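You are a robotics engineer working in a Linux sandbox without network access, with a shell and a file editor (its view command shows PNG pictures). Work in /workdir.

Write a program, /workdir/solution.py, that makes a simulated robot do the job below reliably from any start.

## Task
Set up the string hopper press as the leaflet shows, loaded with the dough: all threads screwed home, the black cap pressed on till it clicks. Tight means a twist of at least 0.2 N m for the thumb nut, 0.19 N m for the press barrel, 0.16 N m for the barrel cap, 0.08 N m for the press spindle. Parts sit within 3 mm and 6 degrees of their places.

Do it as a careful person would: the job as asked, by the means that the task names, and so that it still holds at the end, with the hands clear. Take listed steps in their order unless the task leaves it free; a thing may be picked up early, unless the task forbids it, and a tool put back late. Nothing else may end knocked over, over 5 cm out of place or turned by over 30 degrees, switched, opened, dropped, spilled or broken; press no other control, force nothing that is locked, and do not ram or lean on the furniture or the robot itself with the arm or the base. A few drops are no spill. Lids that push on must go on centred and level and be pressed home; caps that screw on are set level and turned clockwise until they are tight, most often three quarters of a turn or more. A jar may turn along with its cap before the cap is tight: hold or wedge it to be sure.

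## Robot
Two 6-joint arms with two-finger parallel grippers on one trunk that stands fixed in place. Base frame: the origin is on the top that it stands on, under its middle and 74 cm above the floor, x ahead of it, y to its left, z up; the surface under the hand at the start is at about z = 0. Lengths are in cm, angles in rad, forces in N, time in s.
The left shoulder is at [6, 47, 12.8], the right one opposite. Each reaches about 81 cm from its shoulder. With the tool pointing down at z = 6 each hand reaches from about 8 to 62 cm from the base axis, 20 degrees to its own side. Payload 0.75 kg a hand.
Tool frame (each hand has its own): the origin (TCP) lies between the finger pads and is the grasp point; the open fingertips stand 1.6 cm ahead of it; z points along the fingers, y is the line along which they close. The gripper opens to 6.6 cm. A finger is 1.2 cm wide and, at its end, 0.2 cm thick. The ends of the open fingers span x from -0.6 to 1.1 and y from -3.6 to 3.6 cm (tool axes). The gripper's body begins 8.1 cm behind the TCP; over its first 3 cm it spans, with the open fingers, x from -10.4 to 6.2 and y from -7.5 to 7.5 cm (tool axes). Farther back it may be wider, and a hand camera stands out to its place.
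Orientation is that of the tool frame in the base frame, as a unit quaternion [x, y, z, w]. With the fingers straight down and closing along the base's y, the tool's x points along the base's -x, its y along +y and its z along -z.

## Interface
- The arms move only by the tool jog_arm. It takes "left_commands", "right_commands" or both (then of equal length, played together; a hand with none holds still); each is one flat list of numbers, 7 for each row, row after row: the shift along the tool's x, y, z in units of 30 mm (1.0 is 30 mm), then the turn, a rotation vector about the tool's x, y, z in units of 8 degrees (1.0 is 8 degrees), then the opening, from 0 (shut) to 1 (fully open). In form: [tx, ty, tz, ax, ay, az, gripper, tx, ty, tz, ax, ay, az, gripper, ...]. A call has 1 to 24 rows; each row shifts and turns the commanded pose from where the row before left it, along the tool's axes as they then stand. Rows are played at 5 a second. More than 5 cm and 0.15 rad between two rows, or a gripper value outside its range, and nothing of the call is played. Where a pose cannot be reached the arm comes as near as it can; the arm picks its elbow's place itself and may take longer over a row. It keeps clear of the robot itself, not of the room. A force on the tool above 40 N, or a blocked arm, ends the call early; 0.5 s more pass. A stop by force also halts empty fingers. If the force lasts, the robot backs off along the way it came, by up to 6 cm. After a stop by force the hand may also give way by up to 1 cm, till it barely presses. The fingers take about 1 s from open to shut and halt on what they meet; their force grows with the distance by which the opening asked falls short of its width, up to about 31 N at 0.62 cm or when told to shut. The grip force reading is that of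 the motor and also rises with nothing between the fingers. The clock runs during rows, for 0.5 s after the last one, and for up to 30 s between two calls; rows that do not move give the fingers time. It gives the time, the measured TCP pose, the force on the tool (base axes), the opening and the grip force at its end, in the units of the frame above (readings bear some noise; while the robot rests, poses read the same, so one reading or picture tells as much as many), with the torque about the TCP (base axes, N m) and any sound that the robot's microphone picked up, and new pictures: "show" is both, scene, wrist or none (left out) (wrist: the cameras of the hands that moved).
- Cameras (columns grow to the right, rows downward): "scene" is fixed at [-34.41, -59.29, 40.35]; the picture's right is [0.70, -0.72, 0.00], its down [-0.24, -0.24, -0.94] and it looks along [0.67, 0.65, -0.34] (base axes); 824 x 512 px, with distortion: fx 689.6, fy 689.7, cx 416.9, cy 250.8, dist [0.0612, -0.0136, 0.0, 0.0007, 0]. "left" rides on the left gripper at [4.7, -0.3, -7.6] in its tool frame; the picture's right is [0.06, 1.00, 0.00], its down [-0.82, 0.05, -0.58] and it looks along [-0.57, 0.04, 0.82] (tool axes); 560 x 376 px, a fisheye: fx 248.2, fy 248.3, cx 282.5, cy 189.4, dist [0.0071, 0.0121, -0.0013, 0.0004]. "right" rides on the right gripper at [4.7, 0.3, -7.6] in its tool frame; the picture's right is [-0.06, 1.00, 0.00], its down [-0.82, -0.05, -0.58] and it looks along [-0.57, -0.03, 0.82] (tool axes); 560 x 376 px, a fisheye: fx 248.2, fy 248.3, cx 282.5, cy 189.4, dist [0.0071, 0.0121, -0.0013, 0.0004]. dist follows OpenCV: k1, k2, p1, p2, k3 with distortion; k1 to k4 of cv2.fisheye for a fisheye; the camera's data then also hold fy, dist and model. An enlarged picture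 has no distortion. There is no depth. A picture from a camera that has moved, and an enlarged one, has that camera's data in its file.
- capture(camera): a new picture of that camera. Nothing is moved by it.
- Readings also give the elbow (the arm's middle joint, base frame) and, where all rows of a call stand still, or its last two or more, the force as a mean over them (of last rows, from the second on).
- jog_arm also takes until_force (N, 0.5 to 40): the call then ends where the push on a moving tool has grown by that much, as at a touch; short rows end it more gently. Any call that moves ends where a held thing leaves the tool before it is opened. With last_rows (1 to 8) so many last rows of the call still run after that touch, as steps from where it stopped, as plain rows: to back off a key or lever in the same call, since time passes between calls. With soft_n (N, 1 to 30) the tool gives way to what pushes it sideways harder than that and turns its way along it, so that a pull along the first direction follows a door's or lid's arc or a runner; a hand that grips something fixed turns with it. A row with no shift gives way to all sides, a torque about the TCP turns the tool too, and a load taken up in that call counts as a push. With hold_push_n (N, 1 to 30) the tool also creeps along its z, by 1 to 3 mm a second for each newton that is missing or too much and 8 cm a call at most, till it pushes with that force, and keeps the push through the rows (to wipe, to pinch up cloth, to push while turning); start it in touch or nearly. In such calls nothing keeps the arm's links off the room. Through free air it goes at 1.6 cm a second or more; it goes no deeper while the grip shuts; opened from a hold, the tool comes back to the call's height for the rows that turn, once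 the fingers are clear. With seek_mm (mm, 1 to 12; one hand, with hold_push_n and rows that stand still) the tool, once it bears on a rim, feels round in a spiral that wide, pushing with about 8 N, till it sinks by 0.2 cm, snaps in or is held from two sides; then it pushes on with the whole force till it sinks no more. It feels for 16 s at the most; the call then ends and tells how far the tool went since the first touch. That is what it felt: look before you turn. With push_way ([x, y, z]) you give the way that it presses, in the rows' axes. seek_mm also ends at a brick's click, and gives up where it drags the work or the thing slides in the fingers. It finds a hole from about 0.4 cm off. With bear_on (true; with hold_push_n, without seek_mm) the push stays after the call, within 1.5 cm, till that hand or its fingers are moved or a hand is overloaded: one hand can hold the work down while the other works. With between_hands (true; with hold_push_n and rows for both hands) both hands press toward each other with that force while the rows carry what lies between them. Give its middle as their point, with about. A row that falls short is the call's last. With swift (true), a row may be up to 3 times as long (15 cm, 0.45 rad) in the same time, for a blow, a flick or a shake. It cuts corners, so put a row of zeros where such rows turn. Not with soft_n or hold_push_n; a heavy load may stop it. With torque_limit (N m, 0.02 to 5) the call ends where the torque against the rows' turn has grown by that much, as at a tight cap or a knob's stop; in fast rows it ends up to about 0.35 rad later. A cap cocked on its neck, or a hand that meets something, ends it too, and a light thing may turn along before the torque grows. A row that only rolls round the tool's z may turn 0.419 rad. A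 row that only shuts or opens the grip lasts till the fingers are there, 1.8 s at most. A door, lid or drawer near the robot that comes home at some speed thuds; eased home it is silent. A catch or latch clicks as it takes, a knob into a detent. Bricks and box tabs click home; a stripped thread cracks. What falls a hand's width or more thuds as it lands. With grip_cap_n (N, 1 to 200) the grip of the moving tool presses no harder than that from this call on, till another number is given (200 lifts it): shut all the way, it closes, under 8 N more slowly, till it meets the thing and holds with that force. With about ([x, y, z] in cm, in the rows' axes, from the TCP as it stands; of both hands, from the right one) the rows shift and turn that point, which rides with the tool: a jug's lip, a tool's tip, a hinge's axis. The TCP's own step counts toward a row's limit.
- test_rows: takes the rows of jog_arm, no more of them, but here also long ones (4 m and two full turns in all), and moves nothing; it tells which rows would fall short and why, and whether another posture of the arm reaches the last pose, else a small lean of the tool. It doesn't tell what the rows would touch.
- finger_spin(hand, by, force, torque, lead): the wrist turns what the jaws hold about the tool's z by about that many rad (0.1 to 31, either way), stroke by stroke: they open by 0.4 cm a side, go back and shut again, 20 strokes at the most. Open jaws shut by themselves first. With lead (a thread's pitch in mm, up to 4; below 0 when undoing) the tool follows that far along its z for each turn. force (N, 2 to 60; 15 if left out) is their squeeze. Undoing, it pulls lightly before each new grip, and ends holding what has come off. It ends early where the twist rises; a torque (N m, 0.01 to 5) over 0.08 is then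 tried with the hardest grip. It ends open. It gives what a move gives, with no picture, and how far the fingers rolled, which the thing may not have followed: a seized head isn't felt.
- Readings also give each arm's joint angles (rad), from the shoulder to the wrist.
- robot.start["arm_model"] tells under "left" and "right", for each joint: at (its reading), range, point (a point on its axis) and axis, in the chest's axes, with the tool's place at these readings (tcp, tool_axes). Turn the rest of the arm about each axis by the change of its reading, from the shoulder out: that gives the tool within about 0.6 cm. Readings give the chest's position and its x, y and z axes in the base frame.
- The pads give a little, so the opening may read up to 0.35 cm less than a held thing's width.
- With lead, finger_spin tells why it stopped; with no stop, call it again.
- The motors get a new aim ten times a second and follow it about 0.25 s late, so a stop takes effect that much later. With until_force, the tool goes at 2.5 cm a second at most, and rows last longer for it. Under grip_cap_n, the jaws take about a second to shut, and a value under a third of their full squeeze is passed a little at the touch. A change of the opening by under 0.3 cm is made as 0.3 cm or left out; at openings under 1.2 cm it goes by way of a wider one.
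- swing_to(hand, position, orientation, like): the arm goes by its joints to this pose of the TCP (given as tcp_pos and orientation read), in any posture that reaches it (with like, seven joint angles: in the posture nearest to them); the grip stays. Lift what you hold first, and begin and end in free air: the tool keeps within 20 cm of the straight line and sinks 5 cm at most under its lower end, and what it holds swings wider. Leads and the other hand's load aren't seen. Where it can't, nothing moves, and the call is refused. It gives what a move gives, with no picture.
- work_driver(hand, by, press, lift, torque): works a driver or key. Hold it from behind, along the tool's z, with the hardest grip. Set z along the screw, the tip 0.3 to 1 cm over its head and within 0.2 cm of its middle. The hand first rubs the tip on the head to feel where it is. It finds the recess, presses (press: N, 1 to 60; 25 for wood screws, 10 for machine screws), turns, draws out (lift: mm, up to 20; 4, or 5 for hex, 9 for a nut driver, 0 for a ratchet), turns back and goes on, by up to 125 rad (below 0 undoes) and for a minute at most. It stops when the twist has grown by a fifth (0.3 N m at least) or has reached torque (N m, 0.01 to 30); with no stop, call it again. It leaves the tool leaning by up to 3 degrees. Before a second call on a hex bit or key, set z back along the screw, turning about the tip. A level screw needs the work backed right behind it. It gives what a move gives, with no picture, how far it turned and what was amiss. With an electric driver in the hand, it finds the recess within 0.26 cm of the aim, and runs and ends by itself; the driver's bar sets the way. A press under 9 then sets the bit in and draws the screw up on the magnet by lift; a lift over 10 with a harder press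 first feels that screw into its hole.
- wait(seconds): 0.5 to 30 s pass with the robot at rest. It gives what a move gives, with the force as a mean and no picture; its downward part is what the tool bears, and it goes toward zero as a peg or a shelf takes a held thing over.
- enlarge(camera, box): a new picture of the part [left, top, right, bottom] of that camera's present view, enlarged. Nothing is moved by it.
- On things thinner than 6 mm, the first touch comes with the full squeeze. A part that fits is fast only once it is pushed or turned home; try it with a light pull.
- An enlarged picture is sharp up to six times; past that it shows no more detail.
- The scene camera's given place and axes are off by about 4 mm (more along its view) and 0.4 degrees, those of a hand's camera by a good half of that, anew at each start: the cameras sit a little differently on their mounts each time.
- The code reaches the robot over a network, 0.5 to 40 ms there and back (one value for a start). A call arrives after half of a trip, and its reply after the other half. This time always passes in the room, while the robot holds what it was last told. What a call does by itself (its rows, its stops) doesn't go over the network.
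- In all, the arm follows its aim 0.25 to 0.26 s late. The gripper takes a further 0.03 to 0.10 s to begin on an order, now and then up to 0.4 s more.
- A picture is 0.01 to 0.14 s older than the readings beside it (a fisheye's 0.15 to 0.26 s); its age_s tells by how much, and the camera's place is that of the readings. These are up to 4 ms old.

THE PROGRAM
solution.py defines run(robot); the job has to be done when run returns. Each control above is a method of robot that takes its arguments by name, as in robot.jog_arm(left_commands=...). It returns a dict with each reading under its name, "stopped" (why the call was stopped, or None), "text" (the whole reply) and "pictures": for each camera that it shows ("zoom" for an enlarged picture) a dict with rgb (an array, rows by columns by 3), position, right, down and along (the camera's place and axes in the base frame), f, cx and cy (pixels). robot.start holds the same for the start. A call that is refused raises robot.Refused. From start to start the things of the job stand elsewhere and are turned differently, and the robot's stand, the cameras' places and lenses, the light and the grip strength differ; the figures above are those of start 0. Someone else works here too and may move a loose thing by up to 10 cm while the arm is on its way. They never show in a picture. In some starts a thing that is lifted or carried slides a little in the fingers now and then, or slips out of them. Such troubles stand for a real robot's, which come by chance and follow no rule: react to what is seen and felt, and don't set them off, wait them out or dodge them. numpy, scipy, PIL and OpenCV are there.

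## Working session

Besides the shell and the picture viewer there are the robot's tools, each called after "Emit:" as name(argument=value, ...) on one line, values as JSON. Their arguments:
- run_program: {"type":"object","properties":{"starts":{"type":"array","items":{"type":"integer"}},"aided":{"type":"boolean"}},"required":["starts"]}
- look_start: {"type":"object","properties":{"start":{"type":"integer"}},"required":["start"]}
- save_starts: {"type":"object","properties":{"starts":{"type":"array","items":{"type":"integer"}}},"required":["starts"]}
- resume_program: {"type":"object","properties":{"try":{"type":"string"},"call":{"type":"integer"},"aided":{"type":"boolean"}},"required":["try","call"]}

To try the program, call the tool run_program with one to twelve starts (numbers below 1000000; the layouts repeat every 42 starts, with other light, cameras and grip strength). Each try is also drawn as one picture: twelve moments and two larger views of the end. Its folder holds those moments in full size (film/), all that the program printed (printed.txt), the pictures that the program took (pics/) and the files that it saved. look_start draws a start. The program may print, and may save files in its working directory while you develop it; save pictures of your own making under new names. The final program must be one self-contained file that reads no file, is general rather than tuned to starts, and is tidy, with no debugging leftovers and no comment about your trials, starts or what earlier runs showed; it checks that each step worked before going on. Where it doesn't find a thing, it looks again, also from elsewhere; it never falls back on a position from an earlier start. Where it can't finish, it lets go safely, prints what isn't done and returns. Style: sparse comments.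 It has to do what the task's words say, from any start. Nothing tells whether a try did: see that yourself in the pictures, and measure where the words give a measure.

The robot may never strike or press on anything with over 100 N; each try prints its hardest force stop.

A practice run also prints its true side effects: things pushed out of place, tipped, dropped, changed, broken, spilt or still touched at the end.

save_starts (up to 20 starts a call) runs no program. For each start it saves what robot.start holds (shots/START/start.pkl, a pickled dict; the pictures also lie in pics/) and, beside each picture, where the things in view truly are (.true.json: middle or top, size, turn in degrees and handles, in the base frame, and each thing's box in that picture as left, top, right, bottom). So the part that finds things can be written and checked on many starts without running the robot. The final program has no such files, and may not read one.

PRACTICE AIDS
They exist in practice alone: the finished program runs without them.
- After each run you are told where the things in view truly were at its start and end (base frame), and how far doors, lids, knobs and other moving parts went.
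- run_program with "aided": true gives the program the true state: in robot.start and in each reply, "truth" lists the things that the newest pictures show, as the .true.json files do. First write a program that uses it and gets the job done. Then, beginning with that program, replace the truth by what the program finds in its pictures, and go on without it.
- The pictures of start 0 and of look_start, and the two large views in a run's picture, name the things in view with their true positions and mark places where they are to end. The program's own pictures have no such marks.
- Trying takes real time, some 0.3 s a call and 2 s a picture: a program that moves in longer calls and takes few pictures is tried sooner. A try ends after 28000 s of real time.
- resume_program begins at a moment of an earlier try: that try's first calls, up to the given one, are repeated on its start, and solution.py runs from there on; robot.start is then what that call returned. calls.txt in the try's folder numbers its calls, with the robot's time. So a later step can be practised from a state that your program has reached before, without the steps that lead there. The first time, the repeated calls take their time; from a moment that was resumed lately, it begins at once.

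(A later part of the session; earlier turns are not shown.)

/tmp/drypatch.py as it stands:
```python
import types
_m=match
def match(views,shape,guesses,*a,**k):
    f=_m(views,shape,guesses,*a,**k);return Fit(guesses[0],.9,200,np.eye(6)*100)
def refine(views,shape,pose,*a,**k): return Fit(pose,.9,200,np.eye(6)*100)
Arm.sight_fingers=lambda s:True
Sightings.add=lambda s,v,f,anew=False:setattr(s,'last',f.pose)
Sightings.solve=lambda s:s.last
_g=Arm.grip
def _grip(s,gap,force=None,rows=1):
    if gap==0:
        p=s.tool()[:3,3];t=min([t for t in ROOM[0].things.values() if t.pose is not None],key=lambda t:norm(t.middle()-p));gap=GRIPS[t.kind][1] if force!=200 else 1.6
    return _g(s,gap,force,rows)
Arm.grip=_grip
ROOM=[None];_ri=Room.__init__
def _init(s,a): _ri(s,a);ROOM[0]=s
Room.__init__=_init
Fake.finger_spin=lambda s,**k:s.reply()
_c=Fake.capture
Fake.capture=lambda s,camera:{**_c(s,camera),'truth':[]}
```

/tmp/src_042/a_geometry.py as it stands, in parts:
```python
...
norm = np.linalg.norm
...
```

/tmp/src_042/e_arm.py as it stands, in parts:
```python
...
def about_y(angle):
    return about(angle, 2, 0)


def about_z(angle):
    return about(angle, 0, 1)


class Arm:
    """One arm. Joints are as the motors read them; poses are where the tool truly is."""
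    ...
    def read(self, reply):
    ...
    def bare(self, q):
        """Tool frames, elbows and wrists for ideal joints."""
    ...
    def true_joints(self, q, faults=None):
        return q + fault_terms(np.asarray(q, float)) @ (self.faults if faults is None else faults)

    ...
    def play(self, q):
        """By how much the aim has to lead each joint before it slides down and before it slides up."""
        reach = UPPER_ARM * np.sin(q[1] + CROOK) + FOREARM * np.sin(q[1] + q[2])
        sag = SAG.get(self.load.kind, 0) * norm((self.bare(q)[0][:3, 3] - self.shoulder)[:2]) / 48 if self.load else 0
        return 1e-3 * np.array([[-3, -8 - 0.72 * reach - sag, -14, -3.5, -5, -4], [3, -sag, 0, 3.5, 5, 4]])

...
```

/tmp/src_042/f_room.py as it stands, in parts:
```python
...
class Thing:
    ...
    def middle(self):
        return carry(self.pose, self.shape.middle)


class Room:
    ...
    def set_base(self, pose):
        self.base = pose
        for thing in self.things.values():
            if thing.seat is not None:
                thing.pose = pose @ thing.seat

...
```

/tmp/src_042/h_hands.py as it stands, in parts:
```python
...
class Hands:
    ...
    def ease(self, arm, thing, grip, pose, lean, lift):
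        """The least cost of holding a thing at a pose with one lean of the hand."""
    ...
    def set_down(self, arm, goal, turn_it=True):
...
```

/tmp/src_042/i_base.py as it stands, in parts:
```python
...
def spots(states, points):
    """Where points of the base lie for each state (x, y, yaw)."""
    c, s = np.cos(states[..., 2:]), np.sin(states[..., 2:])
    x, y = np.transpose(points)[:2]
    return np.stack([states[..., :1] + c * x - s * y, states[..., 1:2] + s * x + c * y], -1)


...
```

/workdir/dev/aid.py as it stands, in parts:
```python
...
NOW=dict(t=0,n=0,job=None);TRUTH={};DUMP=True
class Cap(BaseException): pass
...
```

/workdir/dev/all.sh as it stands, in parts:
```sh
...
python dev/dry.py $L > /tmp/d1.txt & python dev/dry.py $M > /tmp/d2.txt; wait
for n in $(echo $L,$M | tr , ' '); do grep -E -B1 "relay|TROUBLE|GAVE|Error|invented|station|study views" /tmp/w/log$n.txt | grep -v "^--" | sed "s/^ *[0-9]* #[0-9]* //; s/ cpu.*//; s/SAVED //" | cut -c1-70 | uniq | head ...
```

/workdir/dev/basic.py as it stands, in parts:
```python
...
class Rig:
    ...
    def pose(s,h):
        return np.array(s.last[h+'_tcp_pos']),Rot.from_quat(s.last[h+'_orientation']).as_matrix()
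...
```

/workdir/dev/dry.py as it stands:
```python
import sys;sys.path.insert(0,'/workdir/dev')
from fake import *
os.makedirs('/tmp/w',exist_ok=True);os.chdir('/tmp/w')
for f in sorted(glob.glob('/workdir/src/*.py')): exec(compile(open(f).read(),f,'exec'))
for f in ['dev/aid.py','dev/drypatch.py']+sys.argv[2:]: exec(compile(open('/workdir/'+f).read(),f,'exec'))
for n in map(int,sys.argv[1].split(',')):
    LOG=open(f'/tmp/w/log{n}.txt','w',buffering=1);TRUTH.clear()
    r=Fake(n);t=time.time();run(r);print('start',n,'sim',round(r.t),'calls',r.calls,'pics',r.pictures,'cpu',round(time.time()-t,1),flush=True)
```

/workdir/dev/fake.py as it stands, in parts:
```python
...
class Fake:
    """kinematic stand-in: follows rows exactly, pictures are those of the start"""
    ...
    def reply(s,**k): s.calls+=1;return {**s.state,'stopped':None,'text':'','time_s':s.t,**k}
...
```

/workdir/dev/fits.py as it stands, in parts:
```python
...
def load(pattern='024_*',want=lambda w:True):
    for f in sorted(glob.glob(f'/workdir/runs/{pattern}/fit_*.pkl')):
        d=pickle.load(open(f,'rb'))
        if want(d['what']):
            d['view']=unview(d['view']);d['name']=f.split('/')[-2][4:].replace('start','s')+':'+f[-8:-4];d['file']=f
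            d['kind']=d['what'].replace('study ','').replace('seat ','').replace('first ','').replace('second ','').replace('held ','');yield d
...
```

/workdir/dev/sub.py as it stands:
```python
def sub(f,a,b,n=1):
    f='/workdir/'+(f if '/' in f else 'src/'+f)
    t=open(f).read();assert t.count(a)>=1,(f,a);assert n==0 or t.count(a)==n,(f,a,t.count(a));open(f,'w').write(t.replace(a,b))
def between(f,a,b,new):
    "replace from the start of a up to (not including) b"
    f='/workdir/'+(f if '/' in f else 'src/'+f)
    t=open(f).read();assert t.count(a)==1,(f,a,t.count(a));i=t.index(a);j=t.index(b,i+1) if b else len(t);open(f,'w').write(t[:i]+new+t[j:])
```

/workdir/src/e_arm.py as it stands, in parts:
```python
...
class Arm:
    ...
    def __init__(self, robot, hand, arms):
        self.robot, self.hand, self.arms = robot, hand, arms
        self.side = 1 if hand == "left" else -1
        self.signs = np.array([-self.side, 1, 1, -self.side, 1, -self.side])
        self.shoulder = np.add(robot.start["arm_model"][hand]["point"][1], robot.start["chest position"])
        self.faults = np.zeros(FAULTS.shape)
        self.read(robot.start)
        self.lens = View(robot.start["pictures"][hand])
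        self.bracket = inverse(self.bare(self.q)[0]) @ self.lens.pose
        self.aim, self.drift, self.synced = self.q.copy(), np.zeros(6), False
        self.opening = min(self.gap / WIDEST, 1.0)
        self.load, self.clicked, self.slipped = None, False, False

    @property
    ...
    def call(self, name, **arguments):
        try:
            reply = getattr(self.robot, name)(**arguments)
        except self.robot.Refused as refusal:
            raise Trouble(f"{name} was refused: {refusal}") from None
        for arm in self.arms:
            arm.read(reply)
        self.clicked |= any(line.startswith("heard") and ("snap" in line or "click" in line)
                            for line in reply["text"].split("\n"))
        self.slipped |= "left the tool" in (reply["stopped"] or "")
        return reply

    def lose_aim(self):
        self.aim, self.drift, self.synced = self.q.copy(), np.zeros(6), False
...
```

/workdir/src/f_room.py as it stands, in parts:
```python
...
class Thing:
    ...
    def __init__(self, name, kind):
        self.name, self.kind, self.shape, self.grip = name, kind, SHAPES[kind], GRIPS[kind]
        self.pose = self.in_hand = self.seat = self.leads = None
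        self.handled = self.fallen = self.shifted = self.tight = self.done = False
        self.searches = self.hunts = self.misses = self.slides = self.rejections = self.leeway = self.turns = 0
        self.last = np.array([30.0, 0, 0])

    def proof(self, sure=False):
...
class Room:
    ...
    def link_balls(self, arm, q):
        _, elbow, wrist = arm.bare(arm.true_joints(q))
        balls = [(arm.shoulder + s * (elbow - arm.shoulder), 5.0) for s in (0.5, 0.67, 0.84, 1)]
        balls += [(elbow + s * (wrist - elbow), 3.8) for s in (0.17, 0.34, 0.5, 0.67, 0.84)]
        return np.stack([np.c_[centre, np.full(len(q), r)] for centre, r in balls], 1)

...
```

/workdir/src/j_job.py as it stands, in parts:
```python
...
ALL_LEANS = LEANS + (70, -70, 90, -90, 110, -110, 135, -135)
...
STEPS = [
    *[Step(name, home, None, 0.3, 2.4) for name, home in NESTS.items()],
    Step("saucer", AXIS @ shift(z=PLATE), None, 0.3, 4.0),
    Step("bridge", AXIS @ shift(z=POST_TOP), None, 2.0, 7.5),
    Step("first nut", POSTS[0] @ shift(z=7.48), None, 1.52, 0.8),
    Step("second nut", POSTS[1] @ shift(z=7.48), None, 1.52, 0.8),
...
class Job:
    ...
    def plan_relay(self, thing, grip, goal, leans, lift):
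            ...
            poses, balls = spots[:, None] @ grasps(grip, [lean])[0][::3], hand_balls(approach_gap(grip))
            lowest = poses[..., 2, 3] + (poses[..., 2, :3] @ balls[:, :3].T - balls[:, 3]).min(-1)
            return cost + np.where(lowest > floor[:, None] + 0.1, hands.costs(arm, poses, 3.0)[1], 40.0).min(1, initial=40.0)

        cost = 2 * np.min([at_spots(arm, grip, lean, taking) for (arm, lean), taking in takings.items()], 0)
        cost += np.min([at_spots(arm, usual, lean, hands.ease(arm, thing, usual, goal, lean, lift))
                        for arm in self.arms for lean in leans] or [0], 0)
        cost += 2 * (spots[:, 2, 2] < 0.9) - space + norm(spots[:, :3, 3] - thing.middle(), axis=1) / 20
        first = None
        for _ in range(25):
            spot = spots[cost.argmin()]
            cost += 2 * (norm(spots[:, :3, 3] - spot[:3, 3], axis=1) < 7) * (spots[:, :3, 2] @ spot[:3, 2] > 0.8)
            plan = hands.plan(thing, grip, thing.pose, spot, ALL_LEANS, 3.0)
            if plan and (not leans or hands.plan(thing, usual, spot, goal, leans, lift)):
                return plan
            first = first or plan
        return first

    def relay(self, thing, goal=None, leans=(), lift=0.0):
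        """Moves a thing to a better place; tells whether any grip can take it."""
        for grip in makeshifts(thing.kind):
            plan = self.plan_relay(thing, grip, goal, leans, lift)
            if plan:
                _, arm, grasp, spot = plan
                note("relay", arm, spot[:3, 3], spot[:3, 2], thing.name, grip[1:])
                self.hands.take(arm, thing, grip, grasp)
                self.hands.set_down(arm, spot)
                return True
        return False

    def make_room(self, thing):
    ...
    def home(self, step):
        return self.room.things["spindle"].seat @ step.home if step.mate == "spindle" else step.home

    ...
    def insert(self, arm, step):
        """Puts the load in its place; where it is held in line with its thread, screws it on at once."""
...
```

View /tmp/m.png

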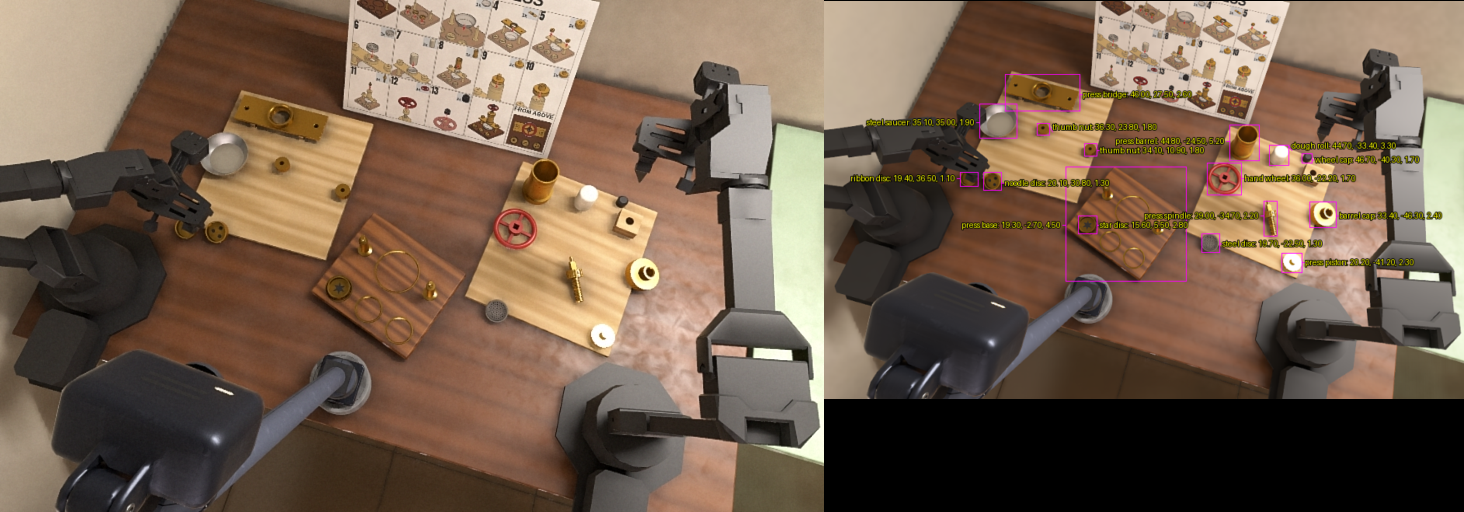

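```bash
cd /workdir; python - <<'E'
import sys,glob
sys.path.insert(0,'dev')
from sub import sub
def where(s): return [f for f in sorted(glob.glob('src/*.py')) if s in open(f).read()][0]
for a,b in [
('''        _, elbow, wrist = arm.bare(arm.true_joints(q))
        balls = [(arm.shoulder + s * (elbow - arm.shoulder), 5.0) for s in (0.5, 0.67, 0.84, 1)]
''','''        q = arm.true_joints(q)
        _, elbow, wrist = arm.bare(q)
        balls = [(arm.shoulder + s * (elbow - arm.shoulder), 5.0) for s in (0.5, 0.67, 0.84, 1)]
        # the upper arm ends in a wide box behind the elbow
        balls += [(arm.shoulder + about_z(q[:, 0]) @ about_y(q[:, 1]) @ (0, y, 30), 2.5) for y in (-3.2, 3.2)]
'''),
('np.full(len(q), r)] for centre, r in balls], 1)','np.full(len(q), r + arm.berth)] for centre, r in balls], 1)'),
('''        self.load, self.clicked, self.slipped = None, False, False
''','''        self.load, self.clicked, self.slipped, self.berth = None, False, False, 0.0
'''),
('''        self.slipped |= "left the tool" in (reply["stopped"] or "")
''','''        self.slipped |= "left the tool" in (reply["stopped"] or "")
        if "arm on something" in (reply["stopped"] or ""):
            self.berth += 1.0
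'''),
]: sub(where(a),a,b)
E
cat > dev/corner.py <<'E'
_f=Arm.send
def _snd(s,aims,**k):
    r=_f(s,aims,**k)
    if s.hand=='left' and len(aims):
        q=np.array(aims)-s.play(s.q).mean(0);c=67.9+NOW['job'].room.anchor[1,3]-47-30*np.sin(q[:,1])*np.sin(q[:,0])-3.2*abs(np.cos(q[:,0]))
        if NOW['job'].room.unseen==[]: NOW['c']=min(NOW.get('c',(99,)),(round(c.min()-2.5,1),round(q[c.argmin(),0],2),NOW['n']))
    return r
Arm.send=_snd
_r=run
def run(robot):
    NOW.pop('c',None);_r(robot);print('corner',NOW.get('c'),end=' ')
E
nproc; timeout 200 python dev/dry.py 34,41 dev/corner.py; for n in 34 41; do grep -E -B1 "relay|TROUBLE|GAVE|Error|invented|station|study views" /tmp/w/log$n.txt | cut -c1-150| head -20; done
```

```text
2
corner (np.float64(1.8), np.float64(-0.63), 279) start 34 sim 1043 calls 1008 pics 184 cpu 13.0
corner (np.float64(2.8), np.float64(-0.7), 1324) start 41 sim 1153 calls 1162 pics 195 cpu 13.5
   99 #55 invented black cap
--
  525 #580 SAVED second nut tests 222 cpu 6 rss 119
  540 #589 relay l [34.  0.  0.] [0. 0. 1.] second nut (1.2, 1.2, 2.75, 0.85, 31, 1.3, False)
  601 #1699 SAVED second nut tests 519 cpu 21 rss 181
  616 #1708 relay l [36.  0.  0.] [0. 0. 1.] second nut (1.2, 1.2, 2.75, 0.85, 31, 1.3, False)
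```

Emit:
save_starts(starts=[20,21,22,23,24,25,26,27,28,29,30,31,32,33])

```text
shots/20: start.pkl, pics/000_scene.true.json, pics/000_right.true.json, pics/000_left.true.json
shots/21: start.pkl, pics/000_scene.true.json, pics/000_right.true.json, pics/000_left.true.json
shots/22: start.pkl, pics/000_scene.true.json, pics/000_right.true.json, pics/000_left.true.json
shots/23: start.pkl, pics/000_scene.true.json, pics/000_right.true.json, pics/000_left.true.json
shots/24: start.pkl, pics/000_scene.true.json, pics/000_right.true.json, pics/000_left.true.json
shots/25: start.pkl, pics/000_scene.true.json, pics/000_right.true.json, pics/000_left.true.json
shots/26: start.pkl, pics/000_scene.true.json, pics/000_right.true.json, pics/000_left.true.json
shots/27: start.pkl, pics/000_scene.true.json, pics/000_right.true.json, pics/000_left.true.json
shots/28: start.pkl, pics/000_scene.true.json, pics/000_right.true.json, pics/000_left.true.json
shots/29: start.pkl, pics/000_scene.true.json, pics/000_right.true.json, pics/000_left.true.json
shots/30: start.pkl, pics/000_scene.true.json, pics/000_right.true.json, pics/000_left.true.json
shots/31: start.pkl, pics/000_scene.true.json, pics/000_right.true.json, pics/000_left.true.json
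shots/32: start.pkl, pics/000_scene.true.json, pics/000_right.true.json, pics/000_left.true.json
shots/33: start.pkl, pics/000_scene.true.json, pics/000_right.true.json, pics/000_left.true.json
```

```bash
cd /workdir; A=$(seq -s, 0 2 41); B=$(seq -s, 1 2 41); python dev/dry.py $A dev/corner.py > /tmp/d1.txt & python dev/dry.py $B dev/corner.py > /tmp/d2.txt; wait; cat /tmp/d1.txt /tmp/d2.txt | sed 's/np.float64//g' | awk '{printf "%s %s s%s %s | ", $2,$3,$6,$8}'; echo
for n in $(seq 0 41); do grep -E "relay|TROUBLE|GAVE|Error|station|study views" /tmp/w/log$n.txt | grep -v "^--" | sed "s/^ *[0-9]* #[0-9]* //; s/ cpu.*//; s/SAVED //; s/ (.*//" | cut -c1-70 | uniq | head -7 | tr '\n' '|' | sed "s/^./$n: &/; s/|$/\n/"; done
```

```text
((2.1), (-1.6), s0 1007 | ((10.9), (-0.54), s2 1084 | ((2.7), (-0.99), s4 1142 | ((1.6), (-0.57), s6 1108 | ((1.9), (-1.03), s8 1097 | ((0.2), (-1.25), s10 1051 | ((5.5), (-1.4), s12 1171 | ((7.3), (-0.66), s14 1099 | ((2.5), (-1.34), s16 1042 | ((2.7), (-1.81), s18 1140 | ((6.2), (-1.67), s20 1109 | ((7.0), (-0.83), s22 1027 | ((6.2), (-0.94), s24 1054 | ((3.0), (-1.54), s26 1038 | ((1.0), (-1.57), s28 1034 | ((1.7), (-0.77), s30 1039 | again, since scap not | again, since scap not | again, since scap not | again, since scap not | again, since scap not | again, since scap not | again, since scap not | again, since scap not | again, since scap not | again, since scap not | again, since scap not | again, since scap not | again, since scap not | up black s  | ((3.5), (-1.5), s32 4127 | ((1.8), (-0.63), s34 1043 | ((0.8), (-1.17), s36 1037 | ((8.6), (-1.48), s38 1023 | ((6.1), (-1.36), s40 1115 | ((-0.0), (-0.96), s1 1064 | ((0.7), (-1.79), s3 985 | ((1.7), (-1.26), s5 1104 | ((5.3), (-1.15), s7 1030 | ((2.8), (-1.68), s9 1171 | ((10.8), (-1.38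), s11 1007 | ((0.2), (-0.54), s13 986 | ((3.8), (-1.72), s15 1182 | ((2.2), (-1.08), s17 1021 | ((0.8), (-1.38), s19 1064 | ((3.6), (-1.57), s21 1055 | ((-0.3), (-0.97), s23 1045 | ((1.3), (-1.77), s25 1188 | ((2.1), (-0.6), s27 1029 | ((2.1), (-1.6), s29 1013 | ((3.8), (-0.6), s31 1051 | ((2.2), (-1.47), s33 1079 | ((8.2), (-0.43), s35 1063 | ((-0.1), (-1.77), s37 1131 | ((0.6), (-1.81), s39 1031 | ((2.8), (-0.7), s41 1153 | 
1: relay l [38.  0.  0.] [0. 0. 1.] second nut
4: relay l [36.  0.  0.] [0. 0. 1.] second nut|relay r [ 44.  -20.    0.9] [0. 0. 1.] black cap
6: relay l [34.  2.  0.] [0. 0. 1.] second nut
8: relay l [38. 16.  0.] [0. 0. 1.] second nut
9: relay r [ 37.87 -38.31   2.93] [ 0.5  -0.86 -0.06] barrel|relay r [44.   -6.08  0.62] [0.   0.99 0.17] spindle
10: relay l [38.  0.  0.] [0. 0. 1.] second nut
12: relay r [ 19.19 -14.     1.9 ] [1. 0. 0.] black cap|relay r [10. -8.  0.] [0. 0. 1.] black cap
14: relay l [42.  24.   0.9] [0. 0. 1.] second nut
15: relay r [ 40. -40.   0.] [0. 0. 1.] black cap|relay r [ 30.04 -33.54   1.52] [-0.49  0.85  0.17] spindle|relay r [ 40. -40.   0.] [0. 0. 1.] black cap
18: relay r [ 36.   -37.92   0.62] [-0.   -0.99  0.17] spindle
19: relay l [26.  34.   0.9] [0. 0. 1.] first nut
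20: relay r [ 46.04 -21.54   1.52] [-0.49  0.85  0.17] spindle
21: relay r [ 25.96 -37.54   1.52] [0.49 0.85 0.17] spindle
23: relay r [36.  0.  0.] [0. 0. 1.] second nut
25: relay l [36.  0.  0.] [0. 0. 1.] second nut|relay r [ 32.   -42.08   1.52] [0.   0.99 0.17] spindle|study views 1|relay r [ 16.7  -22.41   1.  ] [-0.87  0.5   0.  ] black cap|relay r [ 16. -22.   0.] [0. 0. 1.] black cap
26: relay l [40. -2.  0.] [0. 0. 1.] second nut
32: relay r [ 48.41 -26.7    1.9 ] [-0.5   0.87  0.  ] black cap|TROUBLE the black cap could not be brought to the press |relay r [ 48.41 -26.7    1.9 ] [-0.5   0.87  0.  ] black cap|TROUBLE the black cap could not be brought to the press |relay r [ 48.41 -26.7    1.9 ] [-0.5   0.87  0.  ] black cap|TROUBLE the black cap could not be brought to the press |relay r [ 48.41 -26.7    1.9 ] [-0.5   0.87  0.  ] black cap
34: relay l [34.  0.  0.] [0. 0. 1.] second nut
37: relay l [36.  0.  0.] [0. 0. 1.] second nut
41: relay l [36.  0.  0.] [0. 0. 1.] second nut
```

```bash
cd /workdir; grep -n -A14 "===== black cap" /tmp/w/log32.txt | cut -c1-170; python - <<'E'
import json,glob
for f in glob.glob('/workdir/shots/32/pics/*.true.json'):
    d=json.load(open(f));d=d if isinstance(d,list) else d.get('things',d)
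    for t in d:
        if t['name']=='wheel cap': print(t)
E
grep -n "relay\|TROUBLE" runs/041_start32/log.txt | cut -c1-150; sed -n '/^Look = /,/^}/p' solution.py | head -20; sed -n '/def set_down/,/def height_over/p' solution.py | head -40
```

```text
31: 1105 #17467 ===== black cap
32- 1105 #17467 SAVED black cap tests 3726 cpu 221 rss 265
33- 1123 #17476 relay r [ 48.41 -26.7    1.9 ] [-0.5   0.87  0.  ] black cap (0.8, 0.8, 2.0, 0.45, 31, 1.3, False)
34- 1167 #17506 relay r [ 48.41 -26.7    1.9 ] [-0.5   0.87  0.  ] black cap (0.8, 0.8, 2.0, 0.45, 31, 1.3, False)
35- 1203 #17535 relay r [ 48.41 -26.7    1.9 ] [-0.5   0.87  0.  ] black cap (0.8, 0.8, 2.0, 0.45, 31, 1.3, False)
36- 1239 #17564 relay r [ 48.41 -26.7    1.9 ] [-0.5   0.87  0.  ] black cap (0.8, 0.8, 2.0, 0.45, 31, 1.3, False)
37- 1275 #17593 relay r [ 48.41 -26.7    1.9 ] [-0.5   0.87  0.  ] black cap (0.8, 0.8, 2.0, 0.45, 31, 1.3, False)
38- 1311 #17622 relay r [ 48.41 -26.7    1.9 ] [-0.5   0.87  0.  ] black cap (0.8, 0.8, 2.0, 0.45, 31, 1.3, False)
39- 1332 #17642 TROUBLE the black cap could not be brought to the press 
40- 1346 #17651 relay r [ 48.41 -26.7    1.9 ] [-0.5   0.87  0.  ] black cap (0.8, 0.8, 2.0, 0.45, 31, 1.3, False)
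41- 1382 #17680 relay r [ 48.41 -26.7    1.9 ] [-0.5   0.87  0.  ] black cap (0.8, 0.8, 2.0, 0.45, 31, 1.3, False)
42- 1418 #17709 relay r [ 48.41 -26.7    1.9 ] [-0.5   0.87  0.  ] black cap (0.8, 0.8, 2.0, 0.45, 31, 1.3, False)
43- 1454 #17738 relay r [ 48.41 -26.7    1.9 ] [-0.5   0.87  0.  ] black cap (0.8, 0.8, 2.0, 0.45, 31, 1.3, False)
44- 1490 #17767 relay r [ 48.41 -26.7    1.9 ] [-0.5   0.87  0.  ] black cap (0.8, 0.8, 2.0, 0.45, 31, 1.3, False)
45- 1525 #17796 relay r [ 48.41 -26.7    1.9 ] [-0.5   0.87  0.  ] black cap (0.8, 0.8, 2.0, 0.45, 31, 1.3, False)
{'name': 'wheel cap', 'centre': [53.3, -27.9, 0.8], 'size': [2.0, 2.0, 1.6], 'yaw': -26.0, 'tilt': 180, 'foot_top_z': [0.0, 1.6], 'box': [571, 158, 584, 167]}
{'name': 'wheel cap', 'centre': [53.3, -27.9, 0.8], 'size': [2.0, 2.0, 1.6], 'yaw': -26.0, 'tilt': 180, 'foot_top_z': [0.0, 1.6], 'box': [289, 194, 300, 208]}
{'name': 'wheel cap', 'centre': [53.3, -27.9, 0.8], 'size': [2.0, 2.0, 1.6], 'yaw': -26.0, 'tilt': 180, 'foot_top_z': [0.0, 1.6]}
650: 1872 #1560 TROUBLE the black cap does not go in 
673: 1922 #1603 TROUBLE the black cap does not go in 
712: 2015 #1708 relay l [35.59 17.3   1.9 ] [0.5  0.87 0.  ] black cap (0.8, 0.8, 2.0, 0.45, 31, 1.3, False)
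723: 2064 #1739 relay l [36.  18.   0.9] [0. 0. 1.] black cap (0.8, 0.8, 2.0, 0.45, 31, 1.3, False)
Look = namedtuple("Look", "least resting leaning fallen step")
LOOKS = {
    **{name: Look(0.5, [0, 90, 180], [14, 28], [45, 65, 90, 135, 160, 180], 18) for name in NESTS},
    "steel disc": Look(2, [0, 90, 180], [12, 24, 36], [50, 70, 90, 135, 160], 15),
    "saucer": Look(8, [0], [8, 16], [26, 38, 52, 66, 80], 12),
    "bridge": Look(8, [0], [0], [12, 26, 40], 6),
    "nut": Look(0.3, [0, 90, 180], [15, 32, 50, 70, 110, 160], [], 18),
    "dough": Look(2, [0, 90], [15, 45, 60, 75], [30], 15),
    "barrel": Look(8, [0, 93.6, 180], [12, 72, 84, 104], [26, 42, 58, 120], 12),
    "piston": Look(0.3, [0, 90, 129], [14, 28, 42], [65, 110, 155, 180], 15),
    "cap": Look(0.8, [0, 90, 134, 180], [12, 24], [42, 65, 110, 157], 15),
    "spindle": Look(0.8, [80.5], [60, 70, 92, 104], [0, 15, 30, 45, 120], 9),
    "wheel": Look(4, [0, 180], [14], [30, 50, 70, 150, 166], 15),
    "black cap": Look(0.5, [0, 90, 180], [18, 35, 55, 72, 110], [], 20),
}
    def set_down(self, arm, goal, turn_it=True):
        thing = arm.load
        goal = goal @ self.placing(arm, goal, 3.0) if turn_it else goal
        self.room.travel(arm, arm.solve(moved(goal, 2.5 * Z) @ inverse(thing.in_hand))[0])
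        arm.rest()
        if turn_it:
            self.eyes.held_thing(arm)
        self.lower(arm, goal, [0.8], 0.3)
        arm.line(moved(goal, -0.2 * Z) @ inverse(thing.in_hand), 0.25)
        arm.rest()
        self.release(arm)
        self.back_off(arm)

    def sweep(self, arm):
        """The rolls of the wrist between which the hand stays clear of the robot and the furniture."""
        rolls = np.linspace(-STROKE, STROKE, 39)
        q = np.c_[np.tile(arm.q[:5], (len(rolls), 1)), rolls]
        barred = rolls[self.room.clearance(arm, q, HAND_BALLS, Shape(*self.room.fixed()), links=False) < 0]
        return max(barred[barred < arm.q[5]] + 0.15, default=-STROKE), min(barred[barred > arm.q[5]] - 0.15, default=STROKE)

    def centre_on(self, arm, thing, axis):
        """Rolls the open hand back, sees the part from two sides on the way, and grips it on the roll axis."""
        grip, views, (first, last) = thing.grip, [], self.sweep(arm)
        pose = frame(axis, carry(thing.pose, (0, 0, grip.height))) @ shift(z=-grip.height)
        for roll in (min(first + np.pi, last), first):
            arm.roll(roll - arm.q[5])
            views.append(self.eyes.close_up(arm, thing.shape, pose))
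        # fingers that have slipped round the part have also walked off it
        others, walk = self.eyes.cover([thing]), (thing.last - thing.middle()) * (1, 1, 0)
        guesses = spins(thing.kind, pose) + spins(thing.kind, moved(pose, walk)) * int(0.25 < norm(walk) < 1.8)
        fit = match(views, thing.shape, guesses, 0.2, (0.004, 0.004, 0.1), others)
        if fit.score < 0.2:
            raise Trouble(f"the {thing.name} is not seen between the fingers")
        thing.pose, tool = fit.pose, arm.tool()
        goal = frame(swing(tool[:3, 2], -axis[:, 2]) @ tool[:3, :3], carry(fit.pose, (0, 0, grip.height)))
        goal = goal @ shift(-0.07, 0, grip.past - TIPS)
        if norm(difference(goal, tool)[:3]) > 0.8:
            arm.line(goal, 0.5)
        arm.settle(goal, (0, 0, 1), 0.06, 0.15, 0.015)
        arm.rest()
```

```bash
cd /workdir; cat > /tmp/dbg.py <<'E'
SKIP=[s.name for s in STEPS[:-1]]
_adv=Job.advance
def adv(s):
    for st in STEPS[:-1]:
        t=s.room.things[st.name]
        if t.seat is None: t.seat=s.home(st)
    s.room.set_base(s.room.base);return _adv(s)
Job.advance=adv
_pr=Job.plan_relay
def pr(s,thing,grip,goal,leans,lift):
    T={(a.hand[0],l):round(float(s.hands.ease(a,thing,grip,thing.pose,l,3.0)),1) for a in s.arms for l in ALL_LEANS}
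    G={(a.hand[0],l):round(float(s.hands.ease(a,thing,grip,goal,l,lift)),1) for a in s.arms for l in leans}
    r=_pr(s,thing,grip,goal,leans,lift)
    print(thing.middle(),thing.pose[:3,2],{k:v for k,v in T.items() if v<99},'goal',{k:v for k,v in G.items() if v<99},'->',r and (r[3][:3,3],r[3][:3,2]),flush=True)
    NOW['k']=NOW.get('k',0)+1
    if NOW['k']>NMAX: raise Cap()
    return r
Job.plan_relay=pr
NMAX=2
E
cp /tmp/dbg.py dev/dbg.py; timeout 100 python dev/dry.py 32 dev/dbg.py
```

```text
[ 53.3 -27.9   0.8] [-0. -0. -1.] {('r', 135): 5.9} goal {('l', 0): 0.1, ('l', 15): 0.5, ('l', -15): 0.5, ('l', 30): 1.0, ('l', -30): 1.0, ('r', 15): 0.6, ('r', -15): 0.6, ('r', 30): 1.0, ('r', -30): 1.0} -> (array([ 48.41, -26.7 ,   1.9 ]), array([-0.5 ,  0.87,  0.  ]))
[ 48.  -26.    1.7] [-0.5   0.87  0.  ] {('r', 45): 2.9, ('r', 55): 3.2, ('r', -55): 3.2, ('r', 70): 2.4, ('r', -70): 3.6, ('r', 90): 3.0, ('r', -90): 3.0, ('r', 110): 5.0, ('r', -110): 3.7, ('r', -135): 5.9} goal {('l', 0): 0.1, ('l', 15): 0.5, ('l', -15): 0.5, ('l', 30): 1.0, ('l', -30): 1.0, ('r', 15): 0.6, ('r', -15): 0.6, ('r', 30): 1.0, ('r', -30): 1.0} -> (array([ 48. , -26. ,   0.9]), array([0., 0., 1.]))
start 32 sim 509 calls 319 pics 50 cpu 10.9
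```

```bash
cd /workdir; sed '1,8d' /tmp/dbg.py > dev/dbg.py; head -3 dev/dbg.py; cat >> dev/dbg.py <<'E'
_pl=Hands.plan
def pl(s,thing,grip,pose,goal,leans,lift):
    r=_pl(s,thing,grip,pose,goal,leans,lift)
    if thing.kind=='black cap' and NOW.get('k')==1: print('  plan',pose[:3,3].round(),pose[:3,2].round(1),'->',goal[:3,3].round(),goal[:3,2].round(1),len(leans),r and (round(r[0],1),r[1].hand))
    return r
Hands.plan=pl
NMAX=1
E
timeout 100 python dev/dry.py 32 dev/dbg.py | cut -c1-420
```

```text
_pr=Job.plan_relay
def pr(s,thing,grip,goal,leans,lift):
    T={(a.hand[0],l):round(float(s.hands.ease(a,thing,grip,thing.pose,l,3.0)),1) for a in s.arms for l in ALL_LEANS}
[ 53.3 -27.9   0.8] [-0. -0. -1.] {('r', 135): 5.9} goal {('l', 0): 0.1, ('l', 15): 0.5, ('l', -15): 0.5, ('l', 30): 1.0, ('l', -30): 1.0, ('r', 15): 0.6, ('r', -15): 0.6, ('r', 30): 1.0, ('r', -30): 1.0} -> (array([ 48.41, -26.7 ,   1.9 ]), array([-0.5 ,  0.87,  0.  ]))
  plan [ 48. -27.   2.] [-0.5  0.9  0. ] -> [18.  3. 23.] [0. 0. 1.] 1 None
  plan [ 48. -27.   2.] [-0.5  0.9  0. ] -> [18.  3. 23.] [0. 0. 1.] 5 None
  plan [ 48. -27.   2.] [-0.5  0.9  0. ] -> [ 48. -25.   2.] [ 0.5 -0.9  0. ] 17 (np.float64(7.8), 'right')
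  plan [ 48. -25.   2.] [ 0.5 -0.9  0. ] -> [18.  3. 23.] [0. 0. 1.] 5 None
  plan [ 48. -27.   2.] [-0.5  0.9  0. ] -> [ 48. -27.   2.] [-0.5  0.9  0. ] 17 (np.float64(7.8), 'right')
  plan [ 48. -27.   2.] [-0.5  0.9  0. ] -> [18.  3. 23.] [0. 0. 1.] 5 (np.float64(6.7), 'right')
[ 47.97 -26.     1.58] [-0.5   0.87  0.  ] {('r', 45): 2.9, ('r', 55): 3.2, ('r', 70): 3.6, ('r', -70): 3.6, ('r', 90): 3.0, ('r', -90): 3.0, ('r', 110): 5.0, ('r', -110): 5.0, ('r', -135): 5.9} goal {('l', 0): 0.1, ('l', 15): 0.5, ('l', -15): 0.5, ('l', 30): 1.0, ('l', -30): 1.0, ('r', 15): 0.6, ('r', -15): 0.6, ('r', 30): 1.0, ('r', -30): 1.0} -> (array([ 48.41, -26.7 ,   1.9 ]), array([-0.5 ,  0.87,  0.  ]))
crash
start 32 sim 1167 calls 1079 pics 188 cpu 15.3
```

```bash
cd /workdir; python - <<'E'
import sys,glob
sys.path.insert(0,'dev')
from sub import sub
def where(s): return [f for f in sorted(glob.glob('src/*.py')) if s in open(f).read()][0]
for a,b in [
('''        first = None
        for _ in range(25):
            spot = spots[cost.argmin()]
            cost += 2 * (norm(spots[:, :3, 3] - spot[:3, 3], axis=1) < 7) * (spots[:, :3, 2] @ spot[:3, 2] > 0.8)
''','''        like = lambda spot: (norm(spots[:, :3, 3] - spot[:3, 3], axis=1) < 7) * (spots[:, :3, 2] @ spot[:3, 2] > 0.8)
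        cost += 5 * sum(map(like, thing.stops))
        first = None
        for _ in range(25):
            spot = spots[cost.argmin()]
            cost += 2 * like(spot)
'''),
('''                self.hands.set_down(arm, spot)
                return True
''','''                self.hands.set_down(arm, spot)
                thing.stops.append(spot)
                return True
'''),
('''        self.last = np.array([30.0, 0, 0])
''','''        self.last, self.stops = np.array([30.0, 0, 0]), []
'''),
]: sub(where(a),a,b)
E
timeout 100 python dev/dry.py 32,12 > /tmp/d1.txt & timeout 100 python dev/dry.py 25,15 > /tmp/d2.txt; wait; cat /tmp/d1.txt /tmp/d2.txt
for n in 32 12 25 15; do grep -E "relay|TROUBLE|GAVE|Error|DONE" /tmp/w/log$n.txt | sed "s/^ *[0-9]* #[0-9]* //; s/ (.*//" | cut -c1-70 | head -8 | tr '\n' '|'; echo; done
cat > dev/blk.py <<'E'
_j=Fake.jog_arm
def _jog(s,left_commands=None,right_commands=None,**o):
    if left_commands is None: return _j(s,None,right_commands,**o)
    for r in np.reshape(left_commands,(-1,7)):
        rep=_j(s,r,None,**o);s.t-=.5;q=s.k['left'].q
        if 47+30*np.sin(q[1])*np.sin(q[0])+3.2*abs(np.cos(q[0]))+2.5>WALL and r is not None and s.t>getattr(s,'tb',-9)+3:
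            s.tb=s.t;s.cmd['left']=s.k['left'].bare(q)[0]
            return {**rep,'stopped':'stopped in row 1 (left hand): the arm was blocked (upper arm on something outside)'}
    s.t+=.5;return rep
Fake.jog_arm=_jog
WALL=55.0
E
timeout 100 python dev/dry.py 34 dev/blk.py; grep -E "relay|TROUBLE|GAVE|Error|DONE" /tmp/w/log34.txt | cut -c1-130 | head
```

```text
start 32 sim 1315 calls 1196 pics 211 cpu 22.8
start 12 sim 1171 calls 1364 pics 199 cpu 18.7
start 25 sim 1188 calls 1107 pics 205 cpu 19.4
start 15 sim 1183 calls 999 pics 206 cpu 22.9
relay r [ 48.41 -26.7    1.9 ] [-0.5   0.87  0.  ] black cap|relay r [ 40.   -26.81   1.9 ] [0. 1. 0.] black cap|relay r [ 32.   -26.81   1.9 ] [0. 1. 0.] black cap|relay r [ 32.  -26.    0.9] [0. 0. 1.] black cap|DONE|
relay r [ 19.19 -14.     1.9 ] [1. 0. 0.] black cap|relay r [10. -8.  0.] [0. 0. 1.] black cap|DONE|
relay l [36.  0.  0.] [0. 0. 1.] second nut|relay r [ 32.   -42.08   1.52] [0.   0.99 0.17] spindle|relay r [ 16.7  -22.41   1.  ] [-0.87  0.5   0.  ] black cap|relay r [ 16. -22.   0.] [0. 0. 1.] black cap|DONE|
relay r [ 40. -40.   0.] [0. 0. 1.] black cap|relay r [ 30.04 -33.54   1.52] [-0.49  0.85  0.17] spindle|relay r [ 32. -40.   0.] [0. 0. 1.] black cap|DONE|
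Trying again, since the left arm was stopped: stopped in row 1 (left hand): the arm was blocked (upper arm on something outside).
Trying again, since the left arm was stopped: stopped in row 1 (left hand): the arm was blocked (upper arm on something outside).
Trying again, since the left arm was stopped: stopped in row 1 (left hand): the arm was blocked (upper arm on something outside).
start 34 sim 1112 calls 3001 pics 190 cpu 16.5
  296 #272 TROUBLE the left arm was stopped: stopped in row 1 (left hand): the arm was blocked (upper arm on something outside) 
  316 #319 TROUBLE the left arm was stopped: stopped in row 1 (left hand): the arm was blocked (upper arm on something outside) 
  337 #360 TROUBLE the left arm was stopped: stopped in row 1 (left hand): the arm was blocked (upper arm on something outside) 
  600 #790 relay l [34.  0.  0.] [0. 0. 1.] second nut (1.2, 1.2, 2.75, 0.85, 31, 1.3, False)
 1107 #1209 DONE
```

```bash
cd /workdir; sed -i 's/self.berth += 1.0/self.berth += 1.5/' src/e_arm.py; python final.py; python /tmp/unused.py; rm -rf /tmp/src_045; cp -r src /tmp/src_045; cp solution.py /tmp/solution_045.py; diff /tmp/solution_042.py solution.py
```

```text
2707 lines
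unused top run 2696
unused arg edges eye 213
unused arg first_hit eye 221
max line 140
663c663
<         self.load, self.clicked, self.slipped = None, False, False
---
>         self.load, self.clicked, self.slipped, self.berth = None, False, False, 0.0
729a730,731
>         if "arm on something" in (reply["stopped"] or ""):
>             self.berth += 1.5
1039c1041
<         self.last = np.array([30.0, 0, 0])
---
>         self.last, self.stops = np.array([30.0, 0, 0]), []
1099c1101,1102
<         _, elbow, wrist = arm.bare(arm.true_joints(q))
---
>         q = arm.true_joints(q)
>         _, elbow, wrist = arm.bare(q)
1100a1104,1105
>         # the upper arm ends in a wide box behind the elbow
>         balls += [(arm.shoulder + about_z(q[:, 0]) @ about_y(q[:, 1]) @ (0, y, 30), 2.5) for y in (-3.2, 3.2)]
1102c1107
<         return np.stack([np.c_[centre, np.full(len(q), r)] for centre, r in balls], 1)
---
>         return np.stack([np.c_[centre, np.full(len(q), r + arm.berth)] for centre, r in balls], 1)
2401a2407,2408
>         like = lambda spot: (norm(spots[:, :3, 3] - spot[:3, 3], axis=1) < 7) * (spots[:, :3, 2] @ spot[:3, 2] > 0.8)
>         cost += 5 * sum(map(like, thing.stops))
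2405c2412
<             cost += 2 * (norm(spots[:, :3, 3] - spot[:3, 3], axis=1) < 7) * (spots[:, :3, 2] @ spot[:3, 2] > 0.8)
---
>             cost += 2 * like(spot)
2419a2427
>                 thing.stops.append(spot)
```

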